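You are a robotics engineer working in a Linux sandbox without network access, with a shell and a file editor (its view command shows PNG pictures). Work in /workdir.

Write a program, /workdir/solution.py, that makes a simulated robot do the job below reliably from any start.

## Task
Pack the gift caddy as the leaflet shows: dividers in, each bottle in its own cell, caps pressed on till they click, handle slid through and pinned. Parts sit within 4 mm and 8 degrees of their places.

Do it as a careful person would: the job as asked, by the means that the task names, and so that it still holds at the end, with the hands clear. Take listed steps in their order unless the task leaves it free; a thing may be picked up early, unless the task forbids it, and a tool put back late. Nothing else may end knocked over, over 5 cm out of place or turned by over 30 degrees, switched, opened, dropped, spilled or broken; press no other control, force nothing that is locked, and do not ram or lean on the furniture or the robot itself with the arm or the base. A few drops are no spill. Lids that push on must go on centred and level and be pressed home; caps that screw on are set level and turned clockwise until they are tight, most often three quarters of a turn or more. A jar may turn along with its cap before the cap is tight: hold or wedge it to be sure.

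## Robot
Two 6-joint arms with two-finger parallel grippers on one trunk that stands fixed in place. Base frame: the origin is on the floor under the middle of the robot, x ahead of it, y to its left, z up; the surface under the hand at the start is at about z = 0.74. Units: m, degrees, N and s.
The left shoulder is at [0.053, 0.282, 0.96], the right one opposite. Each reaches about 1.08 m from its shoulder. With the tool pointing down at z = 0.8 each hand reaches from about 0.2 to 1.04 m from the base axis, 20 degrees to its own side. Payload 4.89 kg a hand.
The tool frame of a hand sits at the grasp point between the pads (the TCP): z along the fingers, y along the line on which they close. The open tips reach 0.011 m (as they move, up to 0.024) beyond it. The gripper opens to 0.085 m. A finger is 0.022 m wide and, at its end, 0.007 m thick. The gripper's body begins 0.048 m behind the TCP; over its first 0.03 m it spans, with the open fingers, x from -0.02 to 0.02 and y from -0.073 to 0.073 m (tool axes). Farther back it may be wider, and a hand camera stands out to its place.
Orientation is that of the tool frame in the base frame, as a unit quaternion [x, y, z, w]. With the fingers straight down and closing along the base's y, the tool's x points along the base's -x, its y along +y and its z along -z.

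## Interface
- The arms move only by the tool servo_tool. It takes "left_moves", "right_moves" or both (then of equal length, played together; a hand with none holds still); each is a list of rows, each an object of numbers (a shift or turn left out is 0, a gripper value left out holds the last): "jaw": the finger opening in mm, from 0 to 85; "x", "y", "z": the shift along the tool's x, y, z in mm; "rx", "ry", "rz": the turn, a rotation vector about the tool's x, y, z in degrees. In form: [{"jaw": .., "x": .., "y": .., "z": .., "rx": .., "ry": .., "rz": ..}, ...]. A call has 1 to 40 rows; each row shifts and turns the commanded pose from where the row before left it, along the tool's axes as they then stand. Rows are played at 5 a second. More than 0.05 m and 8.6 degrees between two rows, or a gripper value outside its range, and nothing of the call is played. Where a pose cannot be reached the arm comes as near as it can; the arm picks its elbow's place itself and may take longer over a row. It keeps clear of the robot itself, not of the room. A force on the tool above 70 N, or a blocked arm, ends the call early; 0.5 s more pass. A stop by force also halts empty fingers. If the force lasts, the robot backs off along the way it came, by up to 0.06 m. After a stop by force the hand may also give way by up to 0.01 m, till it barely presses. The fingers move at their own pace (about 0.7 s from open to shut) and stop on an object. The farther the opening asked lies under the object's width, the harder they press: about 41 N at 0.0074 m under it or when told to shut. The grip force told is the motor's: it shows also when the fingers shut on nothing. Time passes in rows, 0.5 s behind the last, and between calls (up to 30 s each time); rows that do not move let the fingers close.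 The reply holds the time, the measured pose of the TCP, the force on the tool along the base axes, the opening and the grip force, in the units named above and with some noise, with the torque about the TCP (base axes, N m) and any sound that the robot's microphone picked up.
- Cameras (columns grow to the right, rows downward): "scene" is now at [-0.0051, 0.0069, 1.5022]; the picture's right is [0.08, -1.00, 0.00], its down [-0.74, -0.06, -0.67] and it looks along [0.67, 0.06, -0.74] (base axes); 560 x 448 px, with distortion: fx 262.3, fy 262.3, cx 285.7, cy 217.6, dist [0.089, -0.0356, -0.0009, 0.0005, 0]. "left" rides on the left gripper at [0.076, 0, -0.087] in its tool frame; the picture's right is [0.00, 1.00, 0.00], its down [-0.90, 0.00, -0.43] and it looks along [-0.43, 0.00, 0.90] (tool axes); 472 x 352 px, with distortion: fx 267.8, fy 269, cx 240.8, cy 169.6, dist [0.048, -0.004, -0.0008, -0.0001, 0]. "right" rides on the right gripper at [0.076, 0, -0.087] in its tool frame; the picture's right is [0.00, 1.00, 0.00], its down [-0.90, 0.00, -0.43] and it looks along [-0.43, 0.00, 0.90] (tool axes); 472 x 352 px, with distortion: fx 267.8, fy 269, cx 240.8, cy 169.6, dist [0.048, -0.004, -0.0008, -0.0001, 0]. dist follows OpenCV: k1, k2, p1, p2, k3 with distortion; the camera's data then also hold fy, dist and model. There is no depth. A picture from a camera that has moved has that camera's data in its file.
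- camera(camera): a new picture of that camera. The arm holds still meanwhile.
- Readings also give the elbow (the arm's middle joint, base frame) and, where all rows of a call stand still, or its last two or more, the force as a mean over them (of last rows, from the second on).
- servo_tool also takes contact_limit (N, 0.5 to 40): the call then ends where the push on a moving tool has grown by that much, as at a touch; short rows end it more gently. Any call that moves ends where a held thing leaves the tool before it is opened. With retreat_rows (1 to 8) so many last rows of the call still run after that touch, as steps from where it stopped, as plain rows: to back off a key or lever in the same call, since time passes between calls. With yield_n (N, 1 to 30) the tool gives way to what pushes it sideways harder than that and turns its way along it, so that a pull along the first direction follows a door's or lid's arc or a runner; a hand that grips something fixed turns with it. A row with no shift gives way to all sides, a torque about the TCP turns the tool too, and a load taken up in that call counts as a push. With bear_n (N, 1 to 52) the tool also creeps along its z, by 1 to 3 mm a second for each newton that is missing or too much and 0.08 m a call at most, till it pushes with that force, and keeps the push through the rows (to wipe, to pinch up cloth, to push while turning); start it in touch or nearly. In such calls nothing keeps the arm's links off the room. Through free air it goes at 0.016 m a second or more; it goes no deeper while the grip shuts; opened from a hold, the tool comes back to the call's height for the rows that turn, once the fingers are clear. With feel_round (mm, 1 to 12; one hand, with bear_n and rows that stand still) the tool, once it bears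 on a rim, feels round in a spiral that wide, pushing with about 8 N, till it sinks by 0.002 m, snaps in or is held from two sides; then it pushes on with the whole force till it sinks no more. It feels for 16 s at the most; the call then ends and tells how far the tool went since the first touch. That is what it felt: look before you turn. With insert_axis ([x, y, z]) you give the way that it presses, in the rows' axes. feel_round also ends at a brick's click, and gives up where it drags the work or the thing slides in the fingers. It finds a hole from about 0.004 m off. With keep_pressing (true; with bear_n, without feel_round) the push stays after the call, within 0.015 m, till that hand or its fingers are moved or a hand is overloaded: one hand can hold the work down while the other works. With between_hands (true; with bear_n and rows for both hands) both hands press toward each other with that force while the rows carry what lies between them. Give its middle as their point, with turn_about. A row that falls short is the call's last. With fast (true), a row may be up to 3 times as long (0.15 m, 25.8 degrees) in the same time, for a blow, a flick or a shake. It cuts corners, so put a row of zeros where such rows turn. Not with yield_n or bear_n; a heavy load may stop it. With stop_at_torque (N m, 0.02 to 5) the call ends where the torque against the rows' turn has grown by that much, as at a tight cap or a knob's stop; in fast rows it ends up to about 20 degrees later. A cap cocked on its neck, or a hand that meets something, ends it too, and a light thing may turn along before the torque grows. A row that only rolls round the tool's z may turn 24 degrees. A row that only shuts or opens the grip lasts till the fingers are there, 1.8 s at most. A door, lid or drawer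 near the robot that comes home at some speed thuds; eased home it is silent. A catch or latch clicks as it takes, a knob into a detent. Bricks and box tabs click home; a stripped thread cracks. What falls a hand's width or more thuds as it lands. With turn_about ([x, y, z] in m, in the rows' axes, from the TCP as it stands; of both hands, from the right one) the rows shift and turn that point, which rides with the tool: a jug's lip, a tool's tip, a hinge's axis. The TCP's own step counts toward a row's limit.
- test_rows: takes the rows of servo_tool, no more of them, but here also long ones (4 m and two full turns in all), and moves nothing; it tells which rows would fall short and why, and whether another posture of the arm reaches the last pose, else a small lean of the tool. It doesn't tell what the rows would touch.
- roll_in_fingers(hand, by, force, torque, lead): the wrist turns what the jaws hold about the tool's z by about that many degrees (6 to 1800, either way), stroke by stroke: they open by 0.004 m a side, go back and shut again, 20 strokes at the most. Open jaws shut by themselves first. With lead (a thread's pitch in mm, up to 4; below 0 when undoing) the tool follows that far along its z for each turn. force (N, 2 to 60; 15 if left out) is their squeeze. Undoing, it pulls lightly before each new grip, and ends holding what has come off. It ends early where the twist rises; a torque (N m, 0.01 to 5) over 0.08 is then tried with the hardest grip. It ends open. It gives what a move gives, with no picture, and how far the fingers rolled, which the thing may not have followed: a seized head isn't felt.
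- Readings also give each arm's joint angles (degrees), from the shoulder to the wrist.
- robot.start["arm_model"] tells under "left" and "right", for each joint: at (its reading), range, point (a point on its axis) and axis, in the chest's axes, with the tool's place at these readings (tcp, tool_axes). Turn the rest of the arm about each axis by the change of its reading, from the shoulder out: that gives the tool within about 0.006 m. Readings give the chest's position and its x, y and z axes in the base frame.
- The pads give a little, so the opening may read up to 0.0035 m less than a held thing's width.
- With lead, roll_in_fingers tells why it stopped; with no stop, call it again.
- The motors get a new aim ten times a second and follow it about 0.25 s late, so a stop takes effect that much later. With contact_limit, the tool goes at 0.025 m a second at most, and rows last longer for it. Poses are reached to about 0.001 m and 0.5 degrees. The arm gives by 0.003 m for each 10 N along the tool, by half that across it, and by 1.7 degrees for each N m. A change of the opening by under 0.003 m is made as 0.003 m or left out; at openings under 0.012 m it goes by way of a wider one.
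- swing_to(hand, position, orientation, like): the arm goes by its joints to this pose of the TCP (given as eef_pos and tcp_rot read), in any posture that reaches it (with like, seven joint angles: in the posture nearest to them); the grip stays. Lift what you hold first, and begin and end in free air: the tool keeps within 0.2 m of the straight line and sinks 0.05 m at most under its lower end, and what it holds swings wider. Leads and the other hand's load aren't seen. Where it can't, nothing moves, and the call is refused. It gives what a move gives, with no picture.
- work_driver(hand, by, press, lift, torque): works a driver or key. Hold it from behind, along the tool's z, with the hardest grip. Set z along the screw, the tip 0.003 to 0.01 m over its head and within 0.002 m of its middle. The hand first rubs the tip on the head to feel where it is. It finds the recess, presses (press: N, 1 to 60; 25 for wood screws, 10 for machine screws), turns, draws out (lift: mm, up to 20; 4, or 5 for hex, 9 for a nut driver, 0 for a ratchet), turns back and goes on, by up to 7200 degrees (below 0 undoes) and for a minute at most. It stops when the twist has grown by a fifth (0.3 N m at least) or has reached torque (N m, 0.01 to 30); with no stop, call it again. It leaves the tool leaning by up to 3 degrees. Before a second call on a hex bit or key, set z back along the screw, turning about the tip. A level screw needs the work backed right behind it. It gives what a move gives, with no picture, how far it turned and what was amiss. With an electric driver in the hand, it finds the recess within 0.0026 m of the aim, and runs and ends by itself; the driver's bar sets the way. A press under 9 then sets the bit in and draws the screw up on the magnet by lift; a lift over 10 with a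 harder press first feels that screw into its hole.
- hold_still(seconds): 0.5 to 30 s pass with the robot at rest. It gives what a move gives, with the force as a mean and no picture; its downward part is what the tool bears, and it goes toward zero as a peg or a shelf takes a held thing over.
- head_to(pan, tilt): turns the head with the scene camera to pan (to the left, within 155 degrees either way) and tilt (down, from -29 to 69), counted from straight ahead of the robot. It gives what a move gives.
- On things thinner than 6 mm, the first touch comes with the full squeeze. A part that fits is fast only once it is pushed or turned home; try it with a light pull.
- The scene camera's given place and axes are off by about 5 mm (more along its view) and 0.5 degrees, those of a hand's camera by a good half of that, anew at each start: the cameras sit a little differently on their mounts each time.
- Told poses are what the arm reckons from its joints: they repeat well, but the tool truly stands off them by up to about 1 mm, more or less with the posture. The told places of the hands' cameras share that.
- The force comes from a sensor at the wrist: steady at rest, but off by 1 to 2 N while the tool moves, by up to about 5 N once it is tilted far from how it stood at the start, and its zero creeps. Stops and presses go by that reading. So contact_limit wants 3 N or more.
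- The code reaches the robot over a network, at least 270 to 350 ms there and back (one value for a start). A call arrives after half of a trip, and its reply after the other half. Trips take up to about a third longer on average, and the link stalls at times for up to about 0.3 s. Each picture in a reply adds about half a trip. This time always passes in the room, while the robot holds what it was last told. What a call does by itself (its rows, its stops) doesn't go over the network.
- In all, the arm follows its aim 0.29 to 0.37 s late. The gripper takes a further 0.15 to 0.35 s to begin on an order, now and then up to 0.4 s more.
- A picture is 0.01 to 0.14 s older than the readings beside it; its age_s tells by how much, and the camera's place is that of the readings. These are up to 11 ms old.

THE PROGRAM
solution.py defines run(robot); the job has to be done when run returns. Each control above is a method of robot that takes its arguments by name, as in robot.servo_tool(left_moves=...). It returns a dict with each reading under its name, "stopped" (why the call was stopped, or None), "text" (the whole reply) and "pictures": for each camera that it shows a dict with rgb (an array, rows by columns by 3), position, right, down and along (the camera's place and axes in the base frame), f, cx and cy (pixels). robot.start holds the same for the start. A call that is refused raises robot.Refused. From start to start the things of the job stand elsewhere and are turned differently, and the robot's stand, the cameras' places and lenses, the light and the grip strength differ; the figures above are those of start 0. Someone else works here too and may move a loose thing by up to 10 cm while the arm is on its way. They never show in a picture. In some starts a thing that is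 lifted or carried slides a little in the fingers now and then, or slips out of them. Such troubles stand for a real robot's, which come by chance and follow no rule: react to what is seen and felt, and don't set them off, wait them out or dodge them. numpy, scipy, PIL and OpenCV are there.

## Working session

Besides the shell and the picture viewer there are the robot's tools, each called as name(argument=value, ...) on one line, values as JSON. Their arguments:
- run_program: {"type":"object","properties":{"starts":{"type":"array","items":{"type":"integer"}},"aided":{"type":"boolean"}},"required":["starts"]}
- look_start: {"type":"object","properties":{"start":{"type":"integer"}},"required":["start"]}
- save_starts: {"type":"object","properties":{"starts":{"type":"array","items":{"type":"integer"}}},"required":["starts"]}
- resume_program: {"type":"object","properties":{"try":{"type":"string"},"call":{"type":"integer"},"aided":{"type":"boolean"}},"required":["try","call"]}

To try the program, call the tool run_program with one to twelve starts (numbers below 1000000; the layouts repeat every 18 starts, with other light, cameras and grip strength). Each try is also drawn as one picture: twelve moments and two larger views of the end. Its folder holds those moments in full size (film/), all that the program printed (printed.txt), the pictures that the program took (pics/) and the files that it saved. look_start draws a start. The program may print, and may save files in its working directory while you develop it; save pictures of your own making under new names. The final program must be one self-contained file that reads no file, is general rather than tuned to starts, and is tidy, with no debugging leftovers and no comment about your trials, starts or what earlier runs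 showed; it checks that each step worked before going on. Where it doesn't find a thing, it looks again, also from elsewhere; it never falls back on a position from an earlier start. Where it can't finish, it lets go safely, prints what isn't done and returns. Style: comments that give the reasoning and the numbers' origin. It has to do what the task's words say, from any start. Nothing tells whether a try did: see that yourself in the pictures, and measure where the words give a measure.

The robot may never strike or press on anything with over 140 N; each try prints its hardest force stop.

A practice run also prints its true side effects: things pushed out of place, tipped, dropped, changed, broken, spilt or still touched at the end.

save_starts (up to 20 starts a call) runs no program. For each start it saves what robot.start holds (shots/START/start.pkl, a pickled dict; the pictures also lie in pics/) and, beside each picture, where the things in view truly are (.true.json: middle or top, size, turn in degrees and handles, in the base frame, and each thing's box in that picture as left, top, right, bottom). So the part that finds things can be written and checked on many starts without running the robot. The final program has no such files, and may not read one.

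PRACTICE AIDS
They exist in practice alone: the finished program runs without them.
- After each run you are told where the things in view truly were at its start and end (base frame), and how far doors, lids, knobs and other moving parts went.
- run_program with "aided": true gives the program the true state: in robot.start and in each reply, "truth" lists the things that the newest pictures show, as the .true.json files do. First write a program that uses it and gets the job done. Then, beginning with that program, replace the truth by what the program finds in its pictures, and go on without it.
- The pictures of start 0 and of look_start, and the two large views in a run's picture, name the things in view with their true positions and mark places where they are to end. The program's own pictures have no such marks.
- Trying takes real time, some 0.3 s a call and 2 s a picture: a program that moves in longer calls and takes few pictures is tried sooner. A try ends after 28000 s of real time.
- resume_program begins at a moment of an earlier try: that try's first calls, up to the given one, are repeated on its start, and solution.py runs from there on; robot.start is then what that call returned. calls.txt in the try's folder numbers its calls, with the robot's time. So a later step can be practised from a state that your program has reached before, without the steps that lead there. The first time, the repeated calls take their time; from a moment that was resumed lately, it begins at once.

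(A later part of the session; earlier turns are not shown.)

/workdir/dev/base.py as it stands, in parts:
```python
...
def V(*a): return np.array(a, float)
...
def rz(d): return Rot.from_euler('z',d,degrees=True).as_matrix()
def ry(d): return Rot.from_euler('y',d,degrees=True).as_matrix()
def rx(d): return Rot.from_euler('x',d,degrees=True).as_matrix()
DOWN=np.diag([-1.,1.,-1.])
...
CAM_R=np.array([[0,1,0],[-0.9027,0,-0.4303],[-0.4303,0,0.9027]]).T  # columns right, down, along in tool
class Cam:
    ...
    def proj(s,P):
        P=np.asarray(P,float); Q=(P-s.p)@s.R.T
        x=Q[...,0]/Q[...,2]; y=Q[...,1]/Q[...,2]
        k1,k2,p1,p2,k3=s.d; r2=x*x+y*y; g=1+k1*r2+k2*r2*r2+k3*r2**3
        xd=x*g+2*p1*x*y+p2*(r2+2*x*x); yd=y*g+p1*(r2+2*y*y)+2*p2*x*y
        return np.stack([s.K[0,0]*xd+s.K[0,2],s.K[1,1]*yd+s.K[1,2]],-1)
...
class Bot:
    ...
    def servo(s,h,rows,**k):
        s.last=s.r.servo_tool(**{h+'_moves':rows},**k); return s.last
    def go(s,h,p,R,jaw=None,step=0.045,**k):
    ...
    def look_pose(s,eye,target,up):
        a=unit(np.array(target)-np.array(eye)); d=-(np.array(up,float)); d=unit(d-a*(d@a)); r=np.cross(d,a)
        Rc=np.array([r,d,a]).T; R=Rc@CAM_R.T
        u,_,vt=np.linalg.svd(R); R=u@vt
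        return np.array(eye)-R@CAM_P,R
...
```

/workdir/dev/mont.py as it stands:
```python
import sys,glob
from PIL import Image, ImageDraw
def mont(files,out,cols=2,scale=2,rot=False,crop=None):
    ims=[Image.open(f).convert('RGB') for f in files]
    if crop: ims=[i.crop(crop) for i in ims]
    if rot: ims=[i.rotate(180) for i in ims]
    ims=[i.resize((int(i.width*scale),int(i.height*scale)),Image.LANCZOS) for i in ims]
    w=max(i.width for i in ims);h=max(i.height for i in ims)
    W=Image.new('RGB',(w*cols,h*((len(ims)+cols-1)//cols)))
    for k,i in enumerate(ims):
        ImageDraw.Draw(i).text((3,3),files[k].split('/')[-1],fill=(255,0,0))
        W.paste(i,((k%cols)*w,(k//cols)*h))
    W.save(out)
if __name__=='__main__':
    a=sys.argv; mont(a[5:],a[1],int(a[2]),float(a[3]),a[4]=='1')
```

View /workdir/pics/a.png

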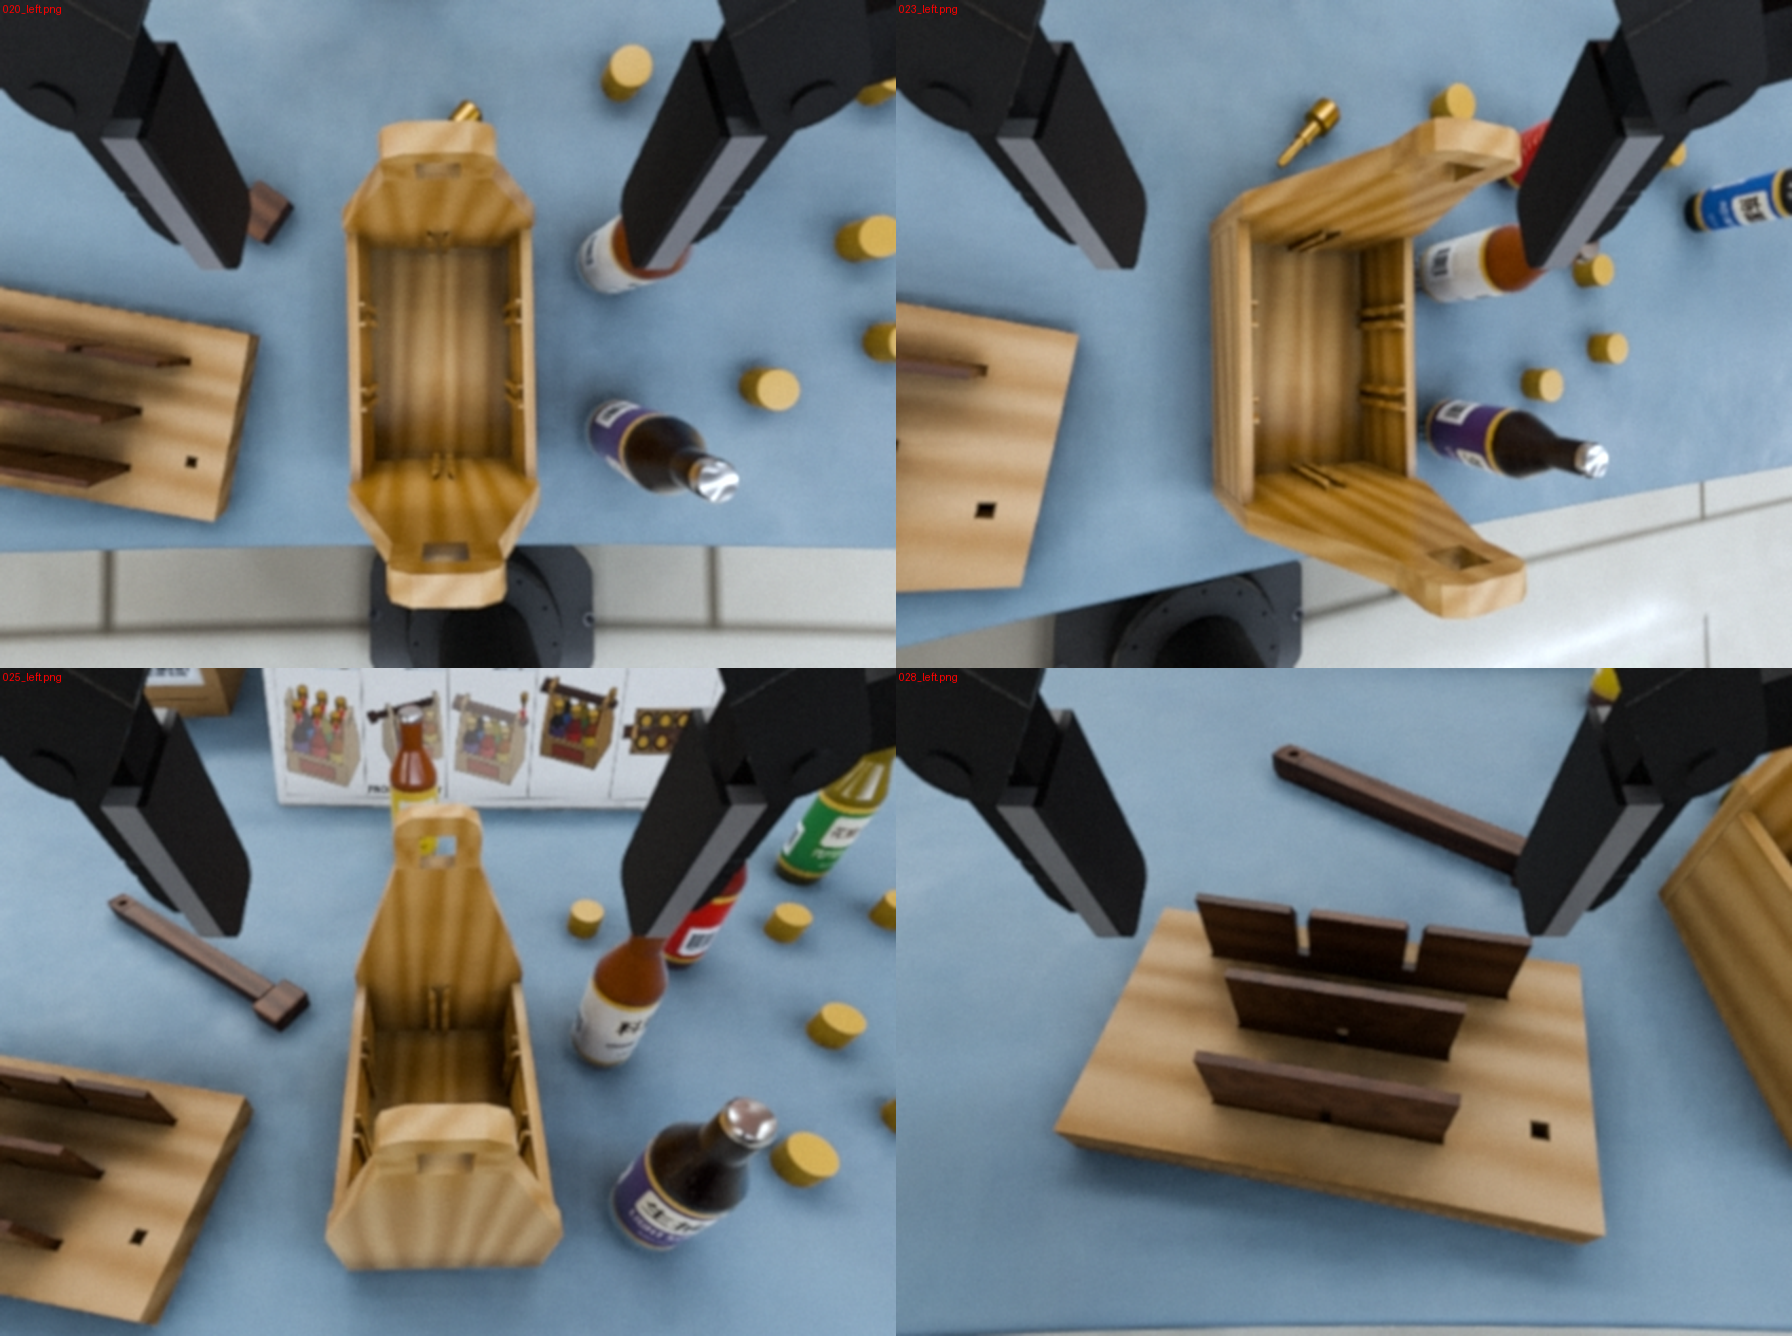

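View /workdir/pics/b.png

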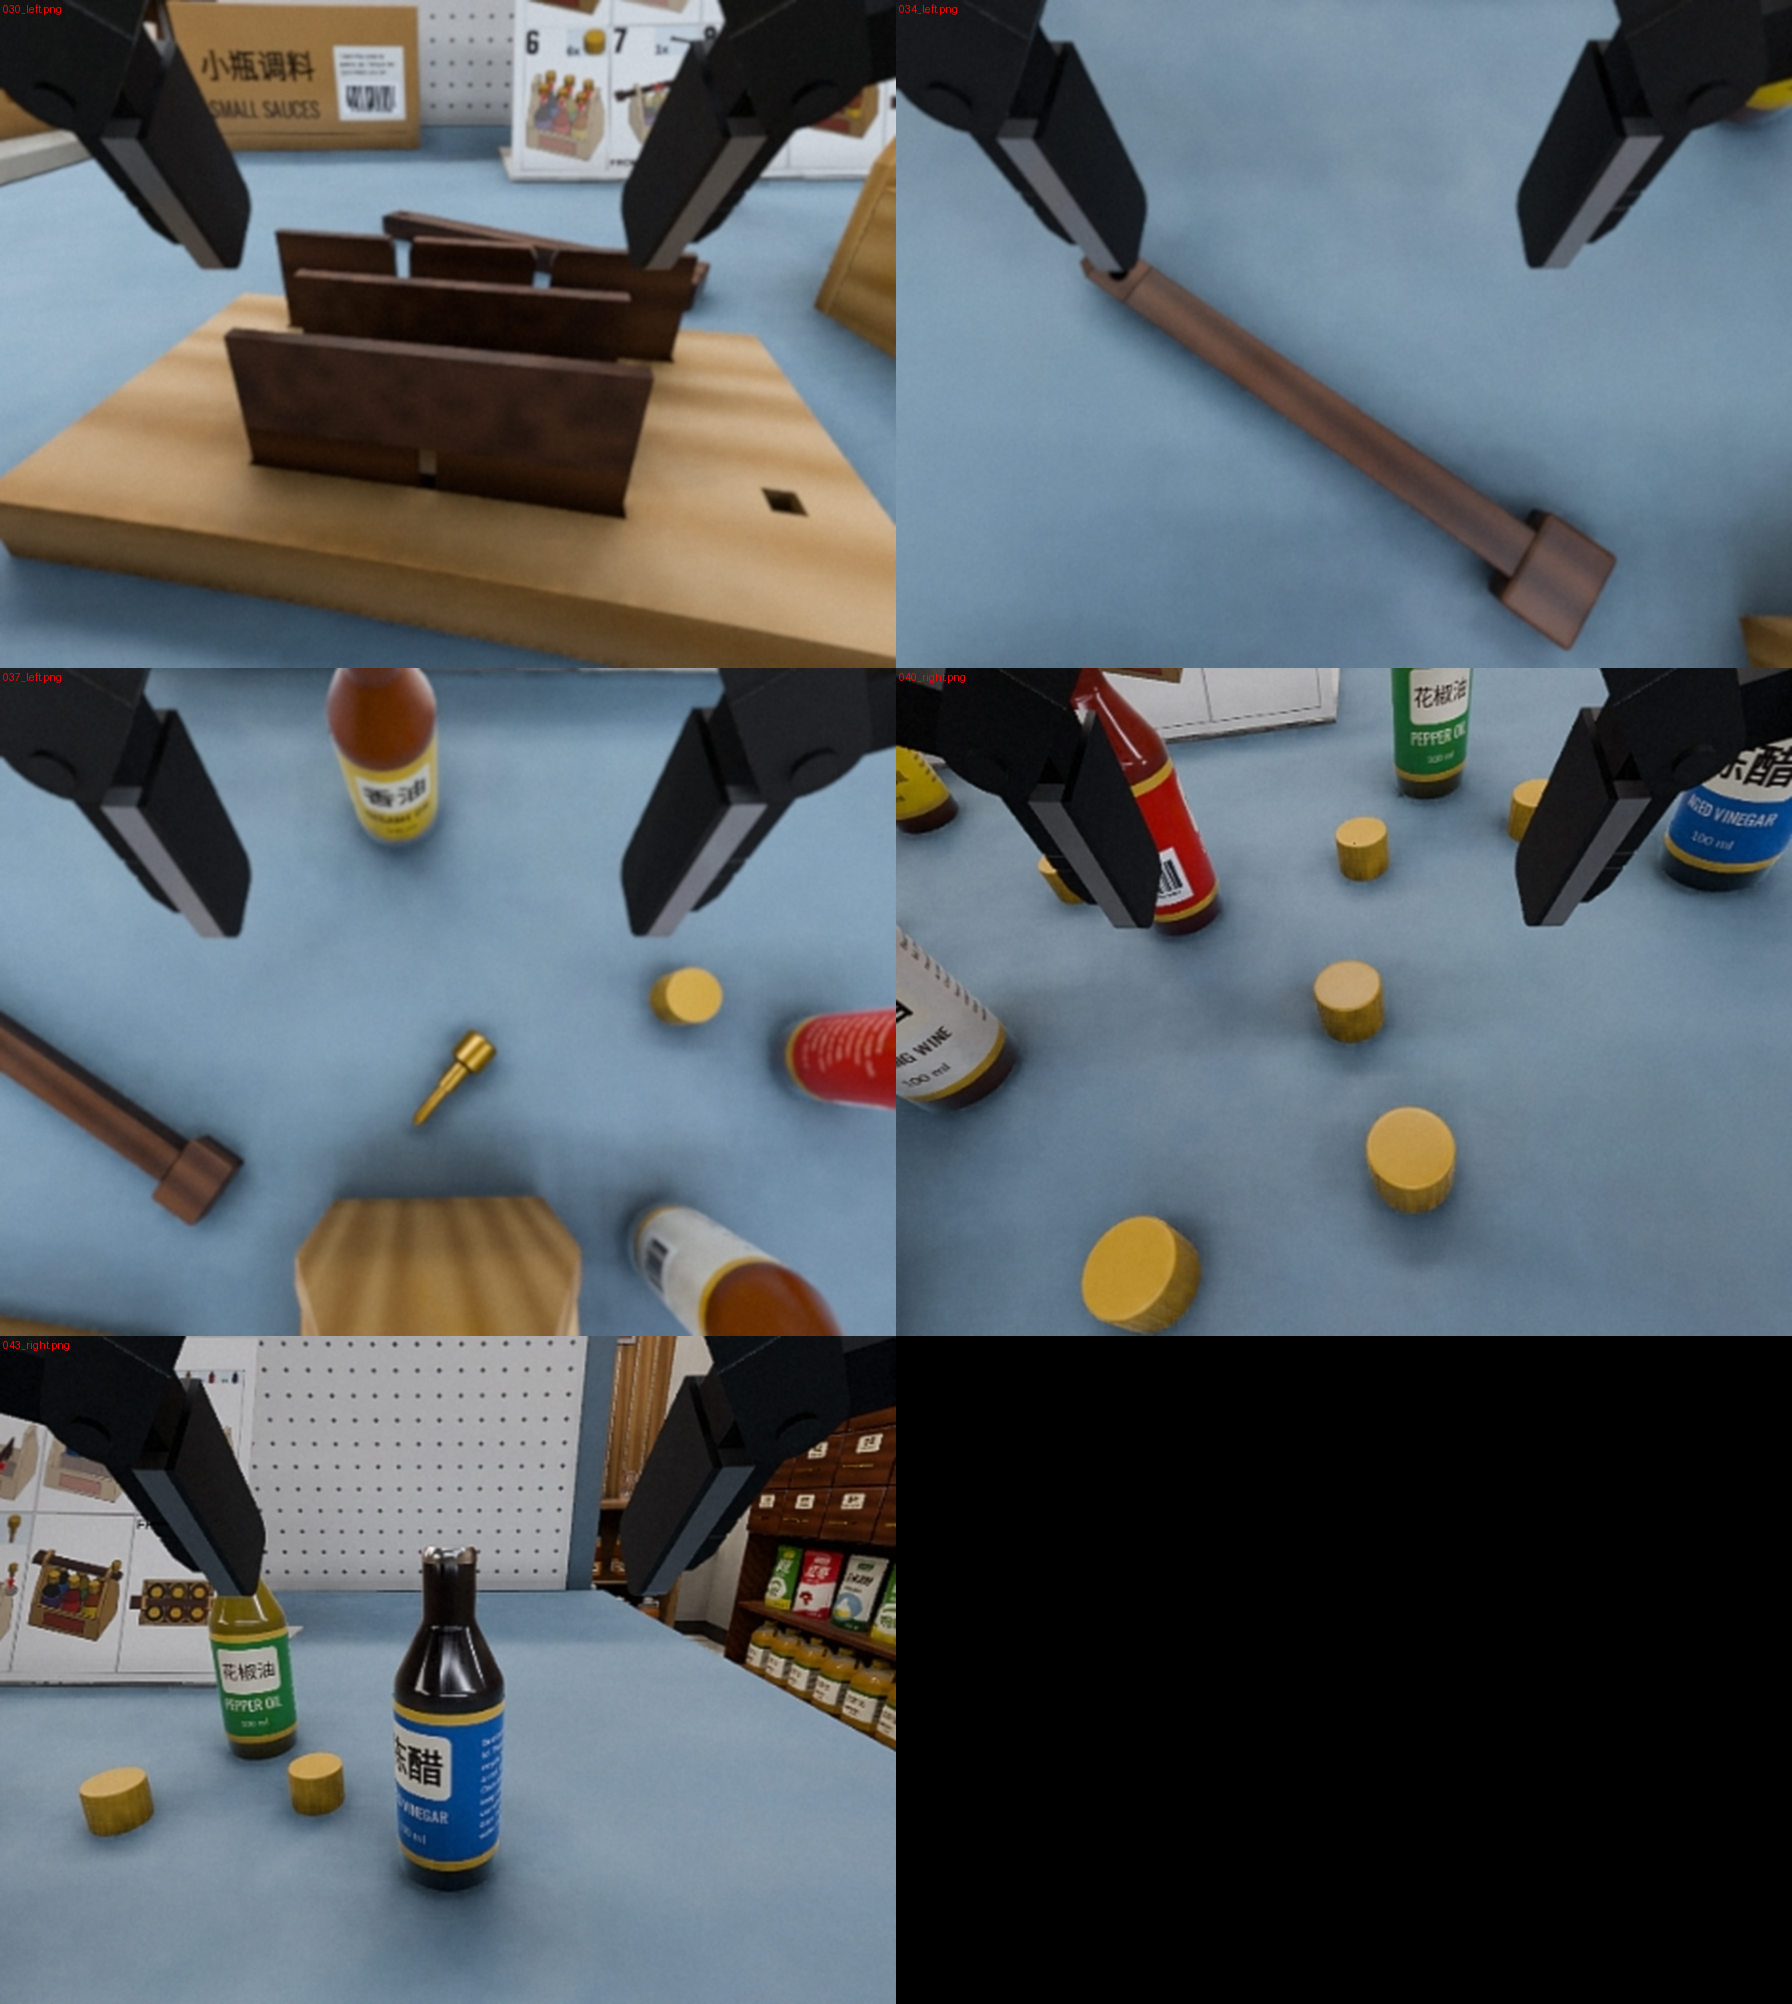

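View /workdir/pics/m1.png

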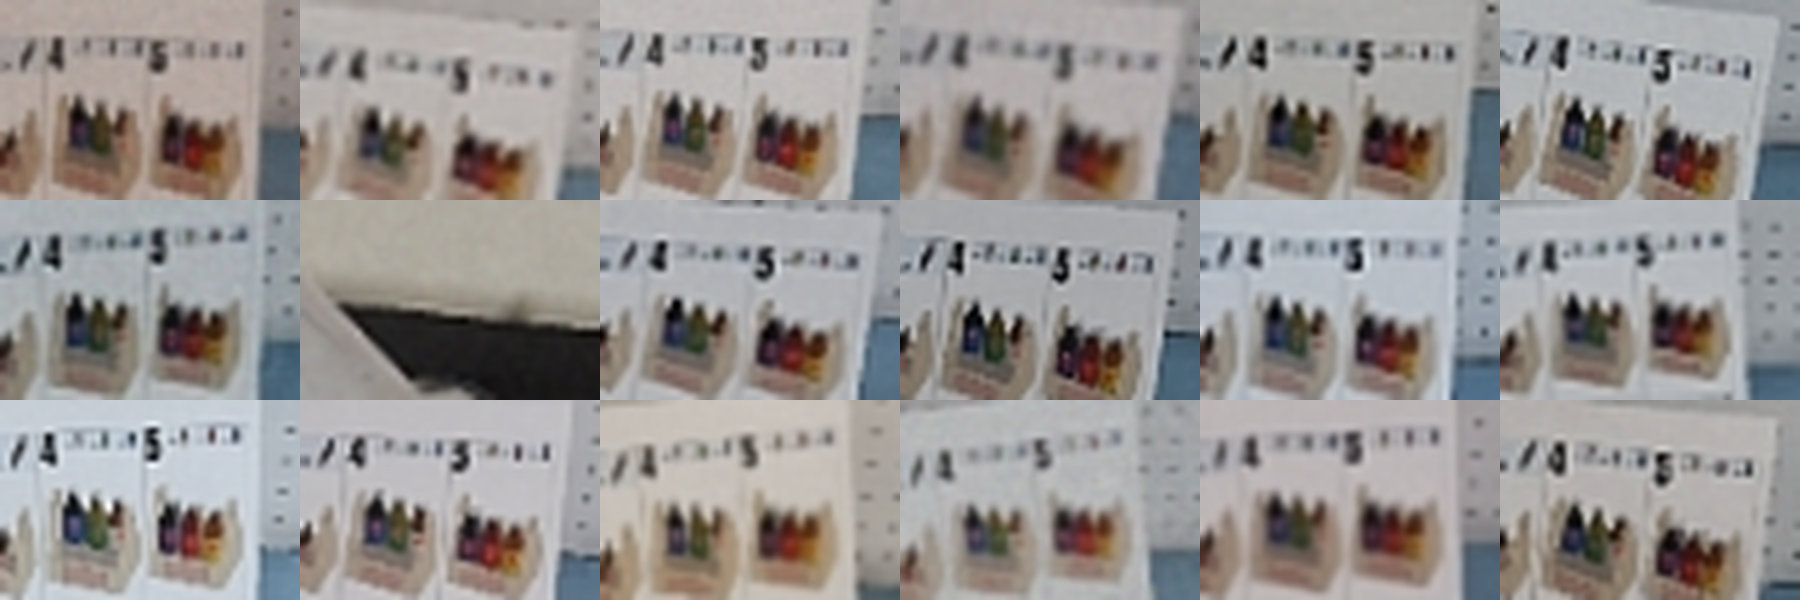

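```bash
cd /workdir; cat > dev/ex2.py <<'E'
import pickle
def run(robot):
    b=Bot(robot); log=[]
    def pic(h,tag):
        r=robot.camera(camera=h); b.last=r
        log.append((tag,h,{k:v for k,v in r.items() if k!='text'}))
    def shot(h,eye,target,up,tag):
        p,R=b.look_pose(eye,target,up)
        b.go(h,p,R); pic(h,tag)
    print(robot.servo_tool(left_moves=[{'z':1}])['text'])
    print(robot.test_rows(left_moves=[{'x':-700},{'x':700},{'rz':170},{'rz':30}]))
    for h,c in (('left',(0.62,0.2)),('right',(0.62,-0.12))):
        if h=='right': b.go('left',V(0.5,0.5,1.05),DOWN)
        for z,yaws in ((1.08,(-120,-60,0,60,120)),(0.96,(120,60,0,-60,-120))):
            for a in yaws:
                if a==-120 and z>1: b.go(h,V(*c,z),rz(-60)@DOWN)
                b.go(h,V(*c,z),rz(a)@DOWN); pic(h,'cal')
        b.go(h,V(*c,1.0),DOWN)
        for R in (ry(25),ry(-30),rx(25),rx(-25)):
            b.go(h,V(*c,1.0),R@DOWN); pic(h,'tilt')
        b.go(h,V(*c,1.05),DOWN)
    # left hand seen by the right camera
    b.go('right',V(0.55,-0.25,1.05),DOWN)
    b.go('left',V(0.6,0.15,1.05),DOWN)
    shot('right',(0.6,-0.09,1.11),(0.6,0.15,1.11),(0,0,-1),'hand')
    b.go('left',V(0.6,0.15,1.05),DOWN,jaw=4); b.servo('left',[{}]*4); pic('right','hand')
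    b.go('left',V(0.6,0.15,1.05),rz(-90)@DOWN); pic('right','hand')
    for j in (25,45,85):
        b.servo('left',[{'jaw':j}]+[{}]*4); pic('right','hand')
    b.go('left',V(0.6,0.15,1.05),DOWN); b.go('left',V(0.6,0.15,1.05),rz(90)@DOWN,jaw=18); pic('right','hand')
    b.go('right',V(0.55,-0.3,1.05),DOWN)
    b.go('left',V(0.6,0.25,1.05),DOWN,jaw=85)
    # caddy from the side and above
    shot('right',(0.54,-0.16,0.98),(0.54,0.08,0.84),(0,0,-1),'caddy')
    b.go('right',V(0.55,-0.3,1.05),DOWN)
    for a,c in ((0,(0.56,0.08)),(90,(0.536,0.09)),(-90,(0.536,0.07))):
        b.go('left',V(*c,0.95),DOWN); b.go('left',V(*c,0.93),rz(a)@DOWN); pic('left','caddy')
    b.go('left',V(0.536,0.075,0.87),rz(-90)@DOWN); pic('left','caddy')
    b.go('left',V(0.536,0.075,1.0),rz(-90)@DOWN)
    b.go('left',V(0.72,0.12,1.0),rz(-90)@DOWN)
    b.go('left',V(0.69,0.09,0.81),rz(-90)@DOWN); pic('left','pin')
    b.go('left',V(0.72,0.12,0.9),rz(-90)@DOWN)
    b.go('left',V(0.72,0.32,0.9),DOWN); b.go('left',V(0.73,0.33,0.8),DOWN); pic('left','handle')
    b.go('left',V(0.69,0.27,0.85),rz(-35)@DOWN); pic('left','handle')
    b.go('left',V(0.53,0.30,0.86),rz(-11)@DOWN); pic('left','rack')
    b.go('left',V(0.52,0.30,0.86),rz(79)@DOWN); pic('left','rack')
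    b.go('left',V(0.52,0.30,1.0),DOWN)
    pickle.dump(log,open('log.pkl','wb'))
E
cat dev/base.py dev/ex2.py > solution.py
```

```text
(no output)
```

run_program(starts=[2])

```text
start 2: the program crashed; ended at 7 s after 5 calls; force stops 0; side effects: none; picture: runs/004_start2/film.png
truly, at the start (base frame, m): gift caddy middle [0.536, 0.078, 0.825], turned 1.0 degrees; long divider middle [0.545, 0.299, 0.771], turned -101.0 degrees; short divider middle [0.51, 0.306, 0.771], turned -101.0 degrees; short divider middle [0.476, 0.312, 0.771], turned -101.0 degrees; purple soy miniature middle [0.485, -0.034, 0.802], turned -113.0 degrees; red chilli oil miniature middle [0.681, -0.103, 0.802], turned 46.0 degrees; yellow sesame oil miniature middle [0.806, 0.1, 0.802], turned -80.0 degrees; blue vinegar miniature middle [0.672, -0.343, 0.802], turned -136.0 degrees; green pepper oil miniature middle [0.775, -0.235, 0.802], turned -79.0 degrees; white rice wine miniature middle [0.594, -0.029, 0.802], turned -63.0 degrees; caddy handle middle [0.676, 0.264, 0.748], turned 55.0 degrees; handle pin middle [0.67, 0.074, 0.749], turned 50.0 degrees; gift cap middle [0.71, -0.038, 0.75], turned -117.0 degrees; gift cap middle [0.513, -0.126, 0.75], turned 13.0 degrees; gift cap middle [0.605, -0.185, 0.75], turned -85.0 degrees; gift cap middle [0.715, -0.28, 0.75], turned -167.0 degrees
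truly, at the end (base frame, m): gift caddy middle [0.536, 0.078, 0.825], turned 1.0 degrees; long divider middle [0.545, 0.299, 0.771], turned -101.0 degrees; short divider middle [0.51, 0.306, 0.771], turned -101.0 degrees; short divider middle [0.476, 0.312, 0.771], turned -101.0 degrees; purple soy miniature middle [0.485, -0.034, 0.802], turned -113.0 degrees; red chilli oil miniature middle [0.681, -0.103, 0.802], turned 46.0 degrees; yellow sesame oil miniature middle [0.806, 0.1, 0.802], turned -80.0 degrees; blue vinegar miniature middle [0.672, -0.343, 0.802], turned -136.0 degrees; green pepper oil miniature middle [0.775, -0.235, 0.802], turned -79.0 degrees; white rice wine miniature middle [0.594, -0.029, 0.802], turned -63.0 degrees; caddy handle middle [0.676, 0.264, 0.748], turned 55.0 degrees; handle pin middle [0.67, 0.074, 0.749], turned 50.0 degrees; gift cap middle [0.71, -0.038, 0.75], turned -117.0 degrees; gift cap middle [0.513, -0.126, 0.75], turned 13.0 degrees; gift cap middle [0.605, -0.185, 0.75], turned -85.0 degrees; gift cap middle [0.715, -0.28, 0.75], turned -167.0 degrees
t: 1.1
left_eef_pos: [0.6145, 0.2473, 1.081]
left_tcp_rot: [-0.001, 1.0, 0.0, 0.0]
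left_wrist_force: [0.0, 0.0, 0.3]
left_wrist_torque: [-0.01, 0.0, 0.0]
left_grip_width: 0.0851
left_gripper_force: 0.1
left_joint angles: [3.9, 10.4, 0.0, 87.6, 98.1, 90.0, 4.0]
left_elbow: [0.1358, 0.408, 1.378]
right_eef_pos: [0.5124, -0.3372, 1.1026]
right_tcp_rot: [0.0, 1.0, 0.001, 0.0]
right_wrist_force: [0.2, 0.0, -0.2]
right_wrist_torque: [-0.01, 0.03, 0.0]
right_grip_width: 0.0851
right_gripper_force: 0.1
right_joint angles: [-6.6, -6.8, 0.0, 102.3, 95.5, 89.9, -6.6]
right_elbow: [0.011, -0.407, 1.3819]
left joints allow a turn about the tool's z of: [180.0, -170.0]
chest position: [-0.0, -0.0001, 0.9599]
chest axes: [[1.0, 0.0, 0.0], [0.0, 1.0, 0.0], [0.0, 0.0, 1.0]]
head pan, tilt: [2.6, 48.2]
{'stopped': None, 'text': 'left hand would fall short: row 1, 2, 4 (row 1: joint 3 at its end (1 is at the shoulder); short by 0.429 m and 0.0 degrees; another posture of the arm reaches the last pose)', 'left hand would fall short': 'row 1, 2, 4 (row 1: joint 3 at its end (1 is at the shoulder); short by 0.429 m and 0.0 degrees; another posture of the arm reaches the last pose)', 'pictures': {}}
Traceback (most recent call last):
  File "solution.py", line 85, in run
    b.go(h,V(*c,z),rz(a)@DOWN); pic(h,'cal')
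    ~~~~^^^^^^^^^^^^^^^^^^^^^^
  File "solution.py", line 53, in go
    p0,R0=s.pose(h); rows=rows_between(p0,R0,np.array(p,float),R,step)
          ~~~~~~^^^
  File "solution.py", line 49, in pose
    return V(*s.last[h+'_eef_pos']),Rot.from_quat(s.last[h+'_tcp_rot']).as_matrix()
              ~~~~~~^^^^^^^^^^^^^^
KeyError: 'left_eef_pos'
```

```bash
cd /workdir; sed -i "s/r=robot.camera(camera=h); b.last=r/r=robot.camera(camera=h); r=dict(b.last,pictures=r['pictures'])/" dev/ex2.py; cat dev/base.py dev/ex2.py > solution.py
```

```text
(no output)
```

run_program(starts=[2])

```text
start 2: the program ran to its end; ended at 190 s after 114 calls; force stops 0; side effects: none; picture: runs/005_start2/film.png
truly, at the start (base frame, m): gift caddy middle [0.536, 0.078, 0.825], turned 1.0 degrees; long divider middle [0.545, 0.299, 0.771], turned -101.0 degrees; short divider middle [0.51, 0.306, 0.771], turned -101.0 degrees; short divider middle [0.476, 0.312, 0.771], turned -101.0 degrees; purple soy miniature middle [0.485, -0.034, 0.802], turned -113.0 degrees; red chilli oil miniature middle [0.681, -0.103, 0.802], turned 46.0 degrees; yellow sesame oil miniature middle [0.806, 0.1, 0.802], turned -80.0 degrees; blue vinegar miniature middle [0.672, -0.343, 0.802], turned -136.0 degrees; green pepper oil miniature middle [0.775, -0.235, 0.802], turned -79.0 degrees; white rice wine miniature middle [0.594, -0.029, 0.802], turned -63.0 degrees; caddy handle middle [0.676, 0.264, 0.748], turned 55.0 degrees; handle pin middle [0.67, 0.074, 0.749], turned 50.0 degrees; gift cap middle [0.71, -0.038, 0.75], turned -117.0 degrees; gift cap middle [0.513, -0.126, 0.75], turned 13.0 degrees; gift cap middle [0.605, -0.185, 0.75], turned -85.0 degrees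; gift cap middle [0.715, -0.28, 0.75], turned -167.0 degrees
truly, at the end (base frame, m): gift caddy middle [0.536, 0.078, 0.825], turned 1.0 degrees; long divider middle [0.545, 0.299, 0.771], turned -101.0 degrees; short divider middle [0.51, 0.306, 0.771], turned -101.0 degrees; short divider middle [0.476, 0.312, 0.771], turned -101.0 degrees; purple soy miniature middle [0.485, -0.034, 0.802], turned -113.0 degrees; red chilli oil miniature middle [0.681, -0.103, 0.802], turned 46.0 degrees; yellow sesame oil miniature middle [0.806, 0.1, 0.802], turned -80.0 degrees; blue vinegar miniature middle [0.672, -0.343, 0.802], turned -136.0 degrees; green pepper oil miniature middle [0.775, -0.235, 0.802], turned -79.0 degrees; white rice wine miniature middle [0.594, -0.029, 0.802], turned -63.0 degrees; caddy handle middle [0.676, 0.264, 0.748], turned 55.0 degrees; handle pin middle [0.67, 0.074, 0.749], turned 50.0 degrees; gift cap middle [0.71, -0.038, 0.75], turned -117.0 degrees; gift cap middle [0.513, -0.126, 0.75], turned 13.0 degrees; gift cap middle [0.605, -0.185, 0.75], turned -85.0 degrees; gift cap middle [0.715, -0.28, 0.75], turned -167.0 degrees
t: 1.8
left_eef_pos: [0.6145, 0.2474, 1.081]
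left_tcp_rot: [-0.001, 1.0, 0.0, 0.0]
left_wrist_force: [-0.1, 0.2, 0.2]
left_wrist_torque: [-0.04, -0.01, 0.01]
left_grip_width: 0.0851
left_gripper_force: 0.1
left_joint angles: [3.9, 10.4, 0.0, 87.6, 98.1, 90.0, 4.0]
left_elbow: [0.1358, 0.408, 1.378]
right_eef_pos: [0.5124, -0.3372, 1.1026]
right_tcp_rot: [0.0, 1.0, 0.001, 0.0]
right_wrist_force: [0.2, 0.3, 0.1]
right_wrist_torque: [-0.03, 0.04, 0.0]
right_grip_width: 0.0851
right_gripper_force: 0.1
right_joint angles: [-6.6, -6.8, 0.0, 102.3, 95.5, 89.9, -6.6]
right_elbow: [0.011, -0.407, 1.3819]
left joints allow a turn about the tool's z of: [180.0, -170.0]
chest position: [-0.0, -0.0001, 0.9599]
chest axes: [[1.0, 0.0, 0.0], [0.0, 1.0, 0.0], [0.0, 0.0, 1.0]]
head pan, tilt: [2.6, 48.2]
{'stopped': None, 'text': 'left hand would fall short: row 1, 2, 4 (row 1: joint 3 at its end (1 is at the shoulder); short by 0.429 m and 0.0 degrees; another posture of the arm reaches the last pose)', 'left hand would fall short': 'row 1, 2, 4 (row 1: joint 3 at its end (1 is at the shoulder); short by 0.429 m and 0.0 degrees; another posture of the arm reaches the last pose)', 'pictures': {}}
short left [ 0.0007 -0.0008  0.0068] 0.5
short left [-0.0001  0.0012 -0.0063] 0.2
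```

```bash
ls /workdir/runs/005*
```

```text
calls.txt
film
film.png
log.pkl
pics
printed.txt
solution.py
```

```bash
cd /workdir; cat > dev/cal1.py <<'E'
import sys; sys.path.insert(0,'/workdir/dev')
from base import *
import pickle, itertools
from scipy.optimize import least_squares
log=pickle.load(open('runs/005_start2/log.pkl','rb'))
out={}
for h in ('left','right'):
    L=[(t,r) for t,hh,r in log if hh==h and t in('cal','tilt')]
    cams=[Cam(r['pictures'][h]) for t,r in L]
    ms=[]
    for (t,r),c in zip(L,cams):
        p=V(*r[h+'_eef_pos']);R=Rot.from_quat(r[h+'_tcp_rot']).as_matrix()
        ms.append(np.r_[R.T@(c.p-p)*1000,np.degrees(Rot.from_matrix(R.T@c.R.T@CAM_R.T).as_rotvec())])
    print(h,np.round(np.mean(ms,0),2),np.round(np.std(ms,0),2))
    sift=cv2.SIFT_create(contrastThreshold=0.01,enable_precise_upscale=True)
    F=[]
    for c in cams:
        g=cv2.cvtColor(c.rgb,cv2.COLOR_RGB2GRAY); k,d=sift.detectAndCompute(g,None)
        uv=np.array([q.pt for q in k]); n=cv2.undistortPoints(uv.reshape(-1,1,2),c.K,c.d).reshape(-1,2)
        F.append((np.c_[n,np.ones(len(n))],d,np.array([q.size for q in k])))
    M=[]
    for i,j in itertools.combinations(range(len(cams)),2):
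        m=cv2.BFMatcher().knnMatch(F[i][1],F[j][1],k=2)
        for a,b in m:
            if a.distance<0.75*b.distance: M.append((i,j,*F[i][0][a.queryIdx],*F[j][0][a.trainIdx],F[i][2][a.queryIdx]))
    M=np.array(M); I=M[:,0].astype(int);J=M[:,1].astype(int)
    P=np.array([c.p for c in cams]);Rr=np.array([c.R.T for c in cams])
    def res(x,k):
        dR=Rot.from_rotvec(np.radians(x[3:])).as_matrix()
        p=P+Rr@x[:3]/1000; R=Rr@dR
        a=np.einsum('nij,nj->ni',R[I[k]],M[k,2:5]); b=np.einsum('nij,nj->ni',R[J[k]],M[k,5:8]); t=p[J[k]]-p[I[k]]
        e=np.einsum('ni,ni->n',np.cross(a,b),t)
        return 268*e/np.sqrt((np.cross(t,a)**2).sum(1)+(np.cross(t,b)**2).sum(1))
    moved=np.linalg.norm(M[:,2:4]-M[:,5:7],axis=1)>0.02
    for name,sel in (('all',I>=0),('roll-hi',J<5),('roll-lo',(I>=5)&(J<10)),('roll both',(J<5)|((I>=5)&(J<10))),('no tilt',J<10),('lo+tilt',I>=5),('hi+tilt',((I<5)|(I>9))&((J<5)|(J>9)))):
        k=np.where(sel&moved)[0]; k=k[np.abs(res(np.zeros(6),k))<8]
        x=np.zeros(6)
        for sc in (2,0.5,0.25):
            s=least_squares(lambda x:np.r_[res(x,k),x[:3]/30,x[3:]/3],x,loss='cauchy',f_scale=sc); x=s.x
        print(name,len(k),np.round(CAM_R@x[:3],2),np.round(CAM_R@x[3:],3),np.round(np.median(np.abs(res(x,k))),3))
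        if name=='all': out[h]=x
pickle.dump(out,open('dev/cal005.pkl','wb'))
from PIL import Image
for i,(t,h,r) in enumerate(log):
    if t not in('cal','tilt'):
        print(i,t,h); Image.fromarray(r['pictures'][h]['rgb']).save(f'pics/l{i}.png')
E
python3 dev/cal1.py; python3 dev/mont.py pics/a.png 3 1.3 1 pics/l28.png pics/l29.png pics/l30.png pics/l31.png pics/l33.png pics/l34.png
```

```text
left [ 7.708e+01 -4.800e-01 -8.819e+01  3.000e-02 -0.000e+00 -6.000e-02] [0.13 0.18 0.18 0.08 0.09 0.06]
all 3804 [-5.64 -0.14  4.86] [-0.15  -0.033  0.061] 0.262
roll-hi 535 [-2.54  0.2  -1.92] [-0.121 -0.021  0.099] 0.271
roll-lo 302 [-2.141e+01  2.000e-02  5.161e+01] [-0.136 -0.026  0.055] 0.323
roll both 837 [-17.77   1.82  46.59] [-0.121  0.01   1.66 ] 0.302
no tilt 1712 [-6.01 -0.74 27.  ] [-0.148  0.019 -0.448] 0.307
lo+tilt 1301 [-5.57 -0.12  4.68] [-0.147 -0.036  0.072] 0.286
hi+tilt 1900 [-5.44  0.12  4.98] [-0.124 -0.061  0.071] 0.219
right [ 7.590e+01  4.000e-01 -8.626e+01  2.000e-02  3.000e-02 -4.000e-02] [0.17 0.15 0.22 0.08 0.06 0.06]
all 2525 [ 0.37 -0.2   0.29] [-0.367 -0.092  0.072] 0.261
roll-hi 345 [ 3.02 -0.6   1.06] [-0.379 -0.101 -0.137] 0.202
roll-lo 186 [ 3.66 -0.5   3.31] [-0.391 -0.058 -0.038] 0.535
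roll both 531 [ 3.79 -0.58  2.68] [-0.381 -0.092 -0.11 ] 0.263
no tilt 1133 [ 0.48 -0.81  1.51] [-0.377 -0.113 -0.323] 0.272
lo+tilt 903 [ 0.3  -0.04 -0.45] [-0.341 -0.007  0.096] 0.29
hi+tilt 1218 [ 0.24 -0.33  0.7 ] [-0.383 -0.099  0.057] 0.22
28 hand right
29 hand right
30 hand right
31 hand right
32 hand right
33 hand right
34 hand right
35 caddy right
36 caddy left
37 caddy left
38 caddy left
39 caddy left
40 pin left
41 handle left
42 handle left
43 rack left
44 rack left
```

View /workdir/pics/a.png

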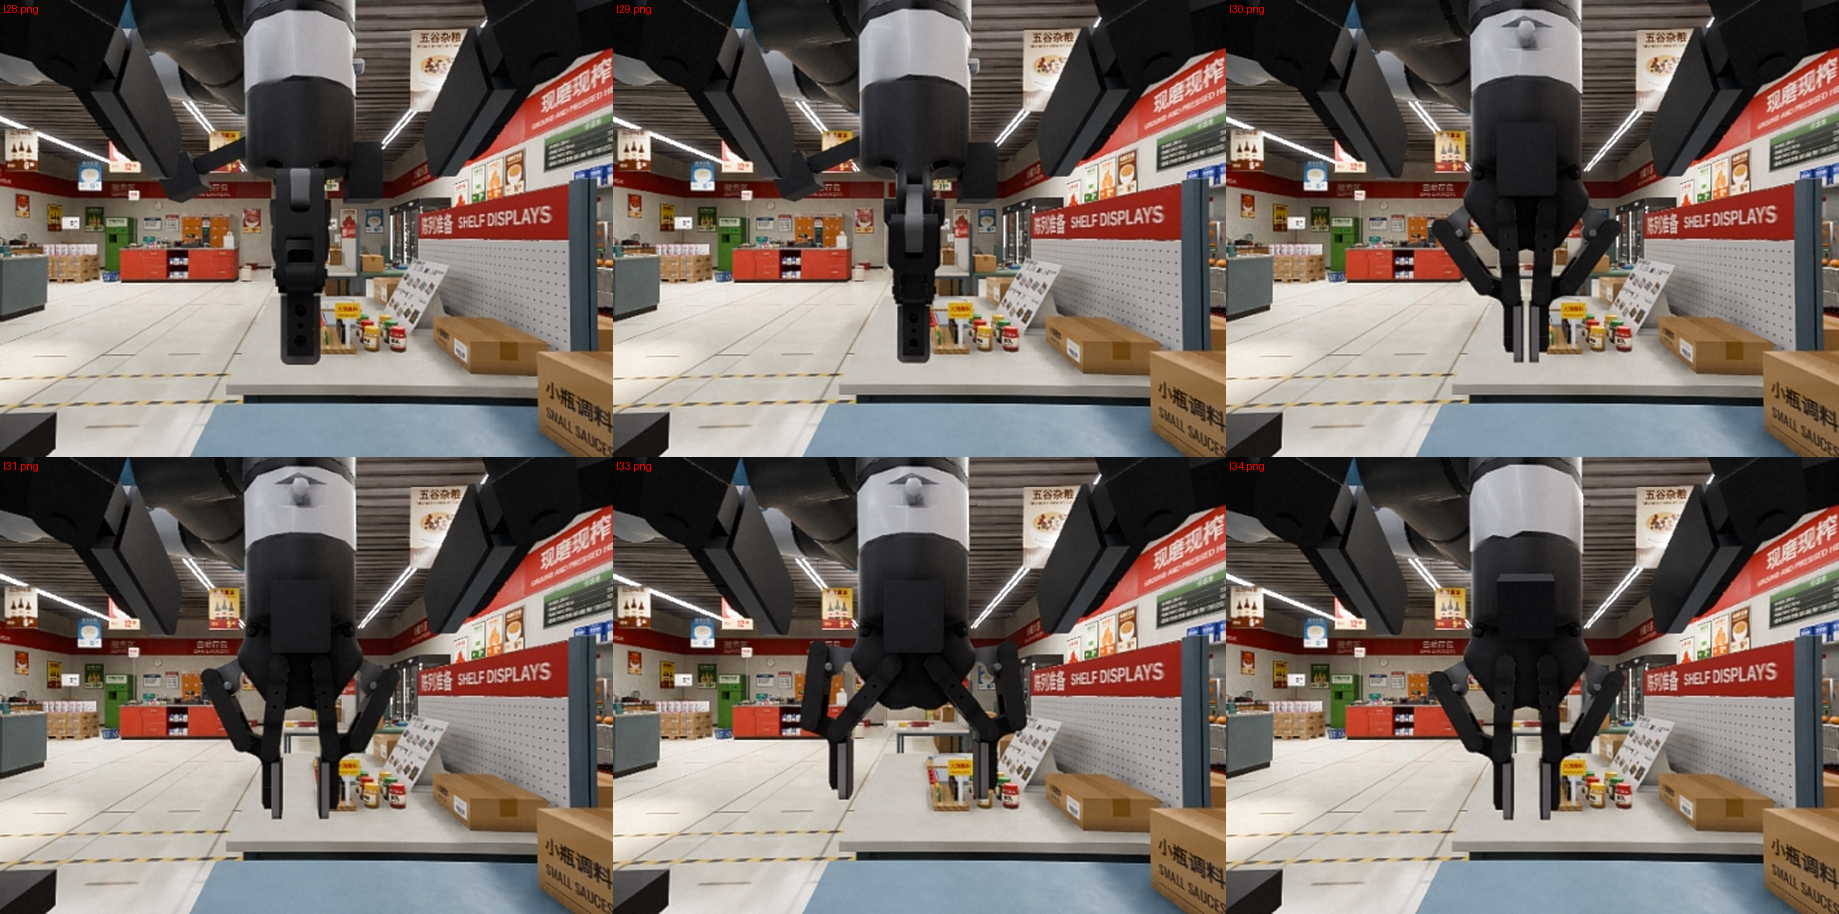

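```bash
cd /workdir; cat > dev/rect.py <<'E'
import sys; sys.path.insert(0,'/workdir/dev')
from base import *
import pickle
from PIL import Image, ImageDraw
def fix(c,x):
    c.p=c.p+c.R.T@x[:3]/1000; c.R=(c.R.T@Rot.from_rotvec(np.radians(x[3:])).as_matrix()).T; return c
def rect(c,o,ex,ey,xr,yr,s=4,grid=10,gamma=1):
    xs=np.arange(xr[0],xr[1],1/s); ys=np.arange(yr[1],yr[0],-1/s)
    X,Y=np.meshgrid(xs,ys); P=np.array(o)+X[...,None]*np.array(ex)/1000+Y[...,None]*np.array(ey)/1000
    uv=c.proj(P).astype(np.float32)
    im=cv2.remap(c.rgb,uv[...,0],uv[...,1],cv2.INTER_CUBIC)
    im=(255*(im/255.)**gamma).astype(np.uint8)
    im=Image.fromarray(im); d=ImageDraw.Draw(im,'RGBA')
    for x in range(int(np.ceil(xr[0]/grid))*grid,int(xr[1]),grid):
        u=(x-xr[0])*s; d.line([u,0,u,im.height],fill=(0,255,255,70)); d.text((u+1,1),str(x),fill=(255,0,0))
    for y in range(int(np.ceil(yr[0]/grid))*grid,int(yr[1]),grid):
        v=(yr[1]-y)*s; d.line([0,v,im.width,v],fill=(0,255,255,70)); d.text((1,v-10),str(y),fill=(255,0,0))
    return im
def row(ims,out,cols=None):
    cols=cols or len(ims); rows=[ims[i:i+cols] for i in range(0,len(ims),cols)]
    W=Image.new('RGB',(max(sum(i.width+4 for i in r) for r in rows),sum(max(i.height for i in r)+4 for r in rows)))
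    y=0
    for r in rows:
        x=0
        for i in r: W.paste(i,(x,y)); x+=i.width+4
        y+=max(i.height for i in r)+4
    W.save(out)
E
cat > dev/m1.py <<'E'
from rect import *
log=pickle.load(open('runs/005_start2/log.pkl','rb')); cal=pickle.load(open('dev/cal005.pkl','rb'))
def cam(i): t,h,r=log[i]; return fix(Cam(r['pictures'][h]),cal[h])
if __name__=='__main__':
    ims=[]
    for i in (29,30,31):
        p=V(*log[i][2]['left_eef_pos']); print(p,log[i][2]['left_grip_width'])
        ims.append(rect(cam(i),p,(1,0,0),(0,0,1),(-100,70) if i==29 else (-80,80),(-30,160),3.6,gamma=0.6))
    row(ims,'pics/a.png')
E
python3 dev/m1.py;  python3 dev/mont.py pics/b.png 3 1.3 1 pics/l35.png pics/l37.png pics/l39.png pics/l40.png pics/l41.png pics/l44.png
```

```text
[0.6005 0.1503 1.0499] 0.0037
[0.6002 0.1504 1.0498] 0.0037
[0.6002 0.1504 1.0498] 0.0244
```

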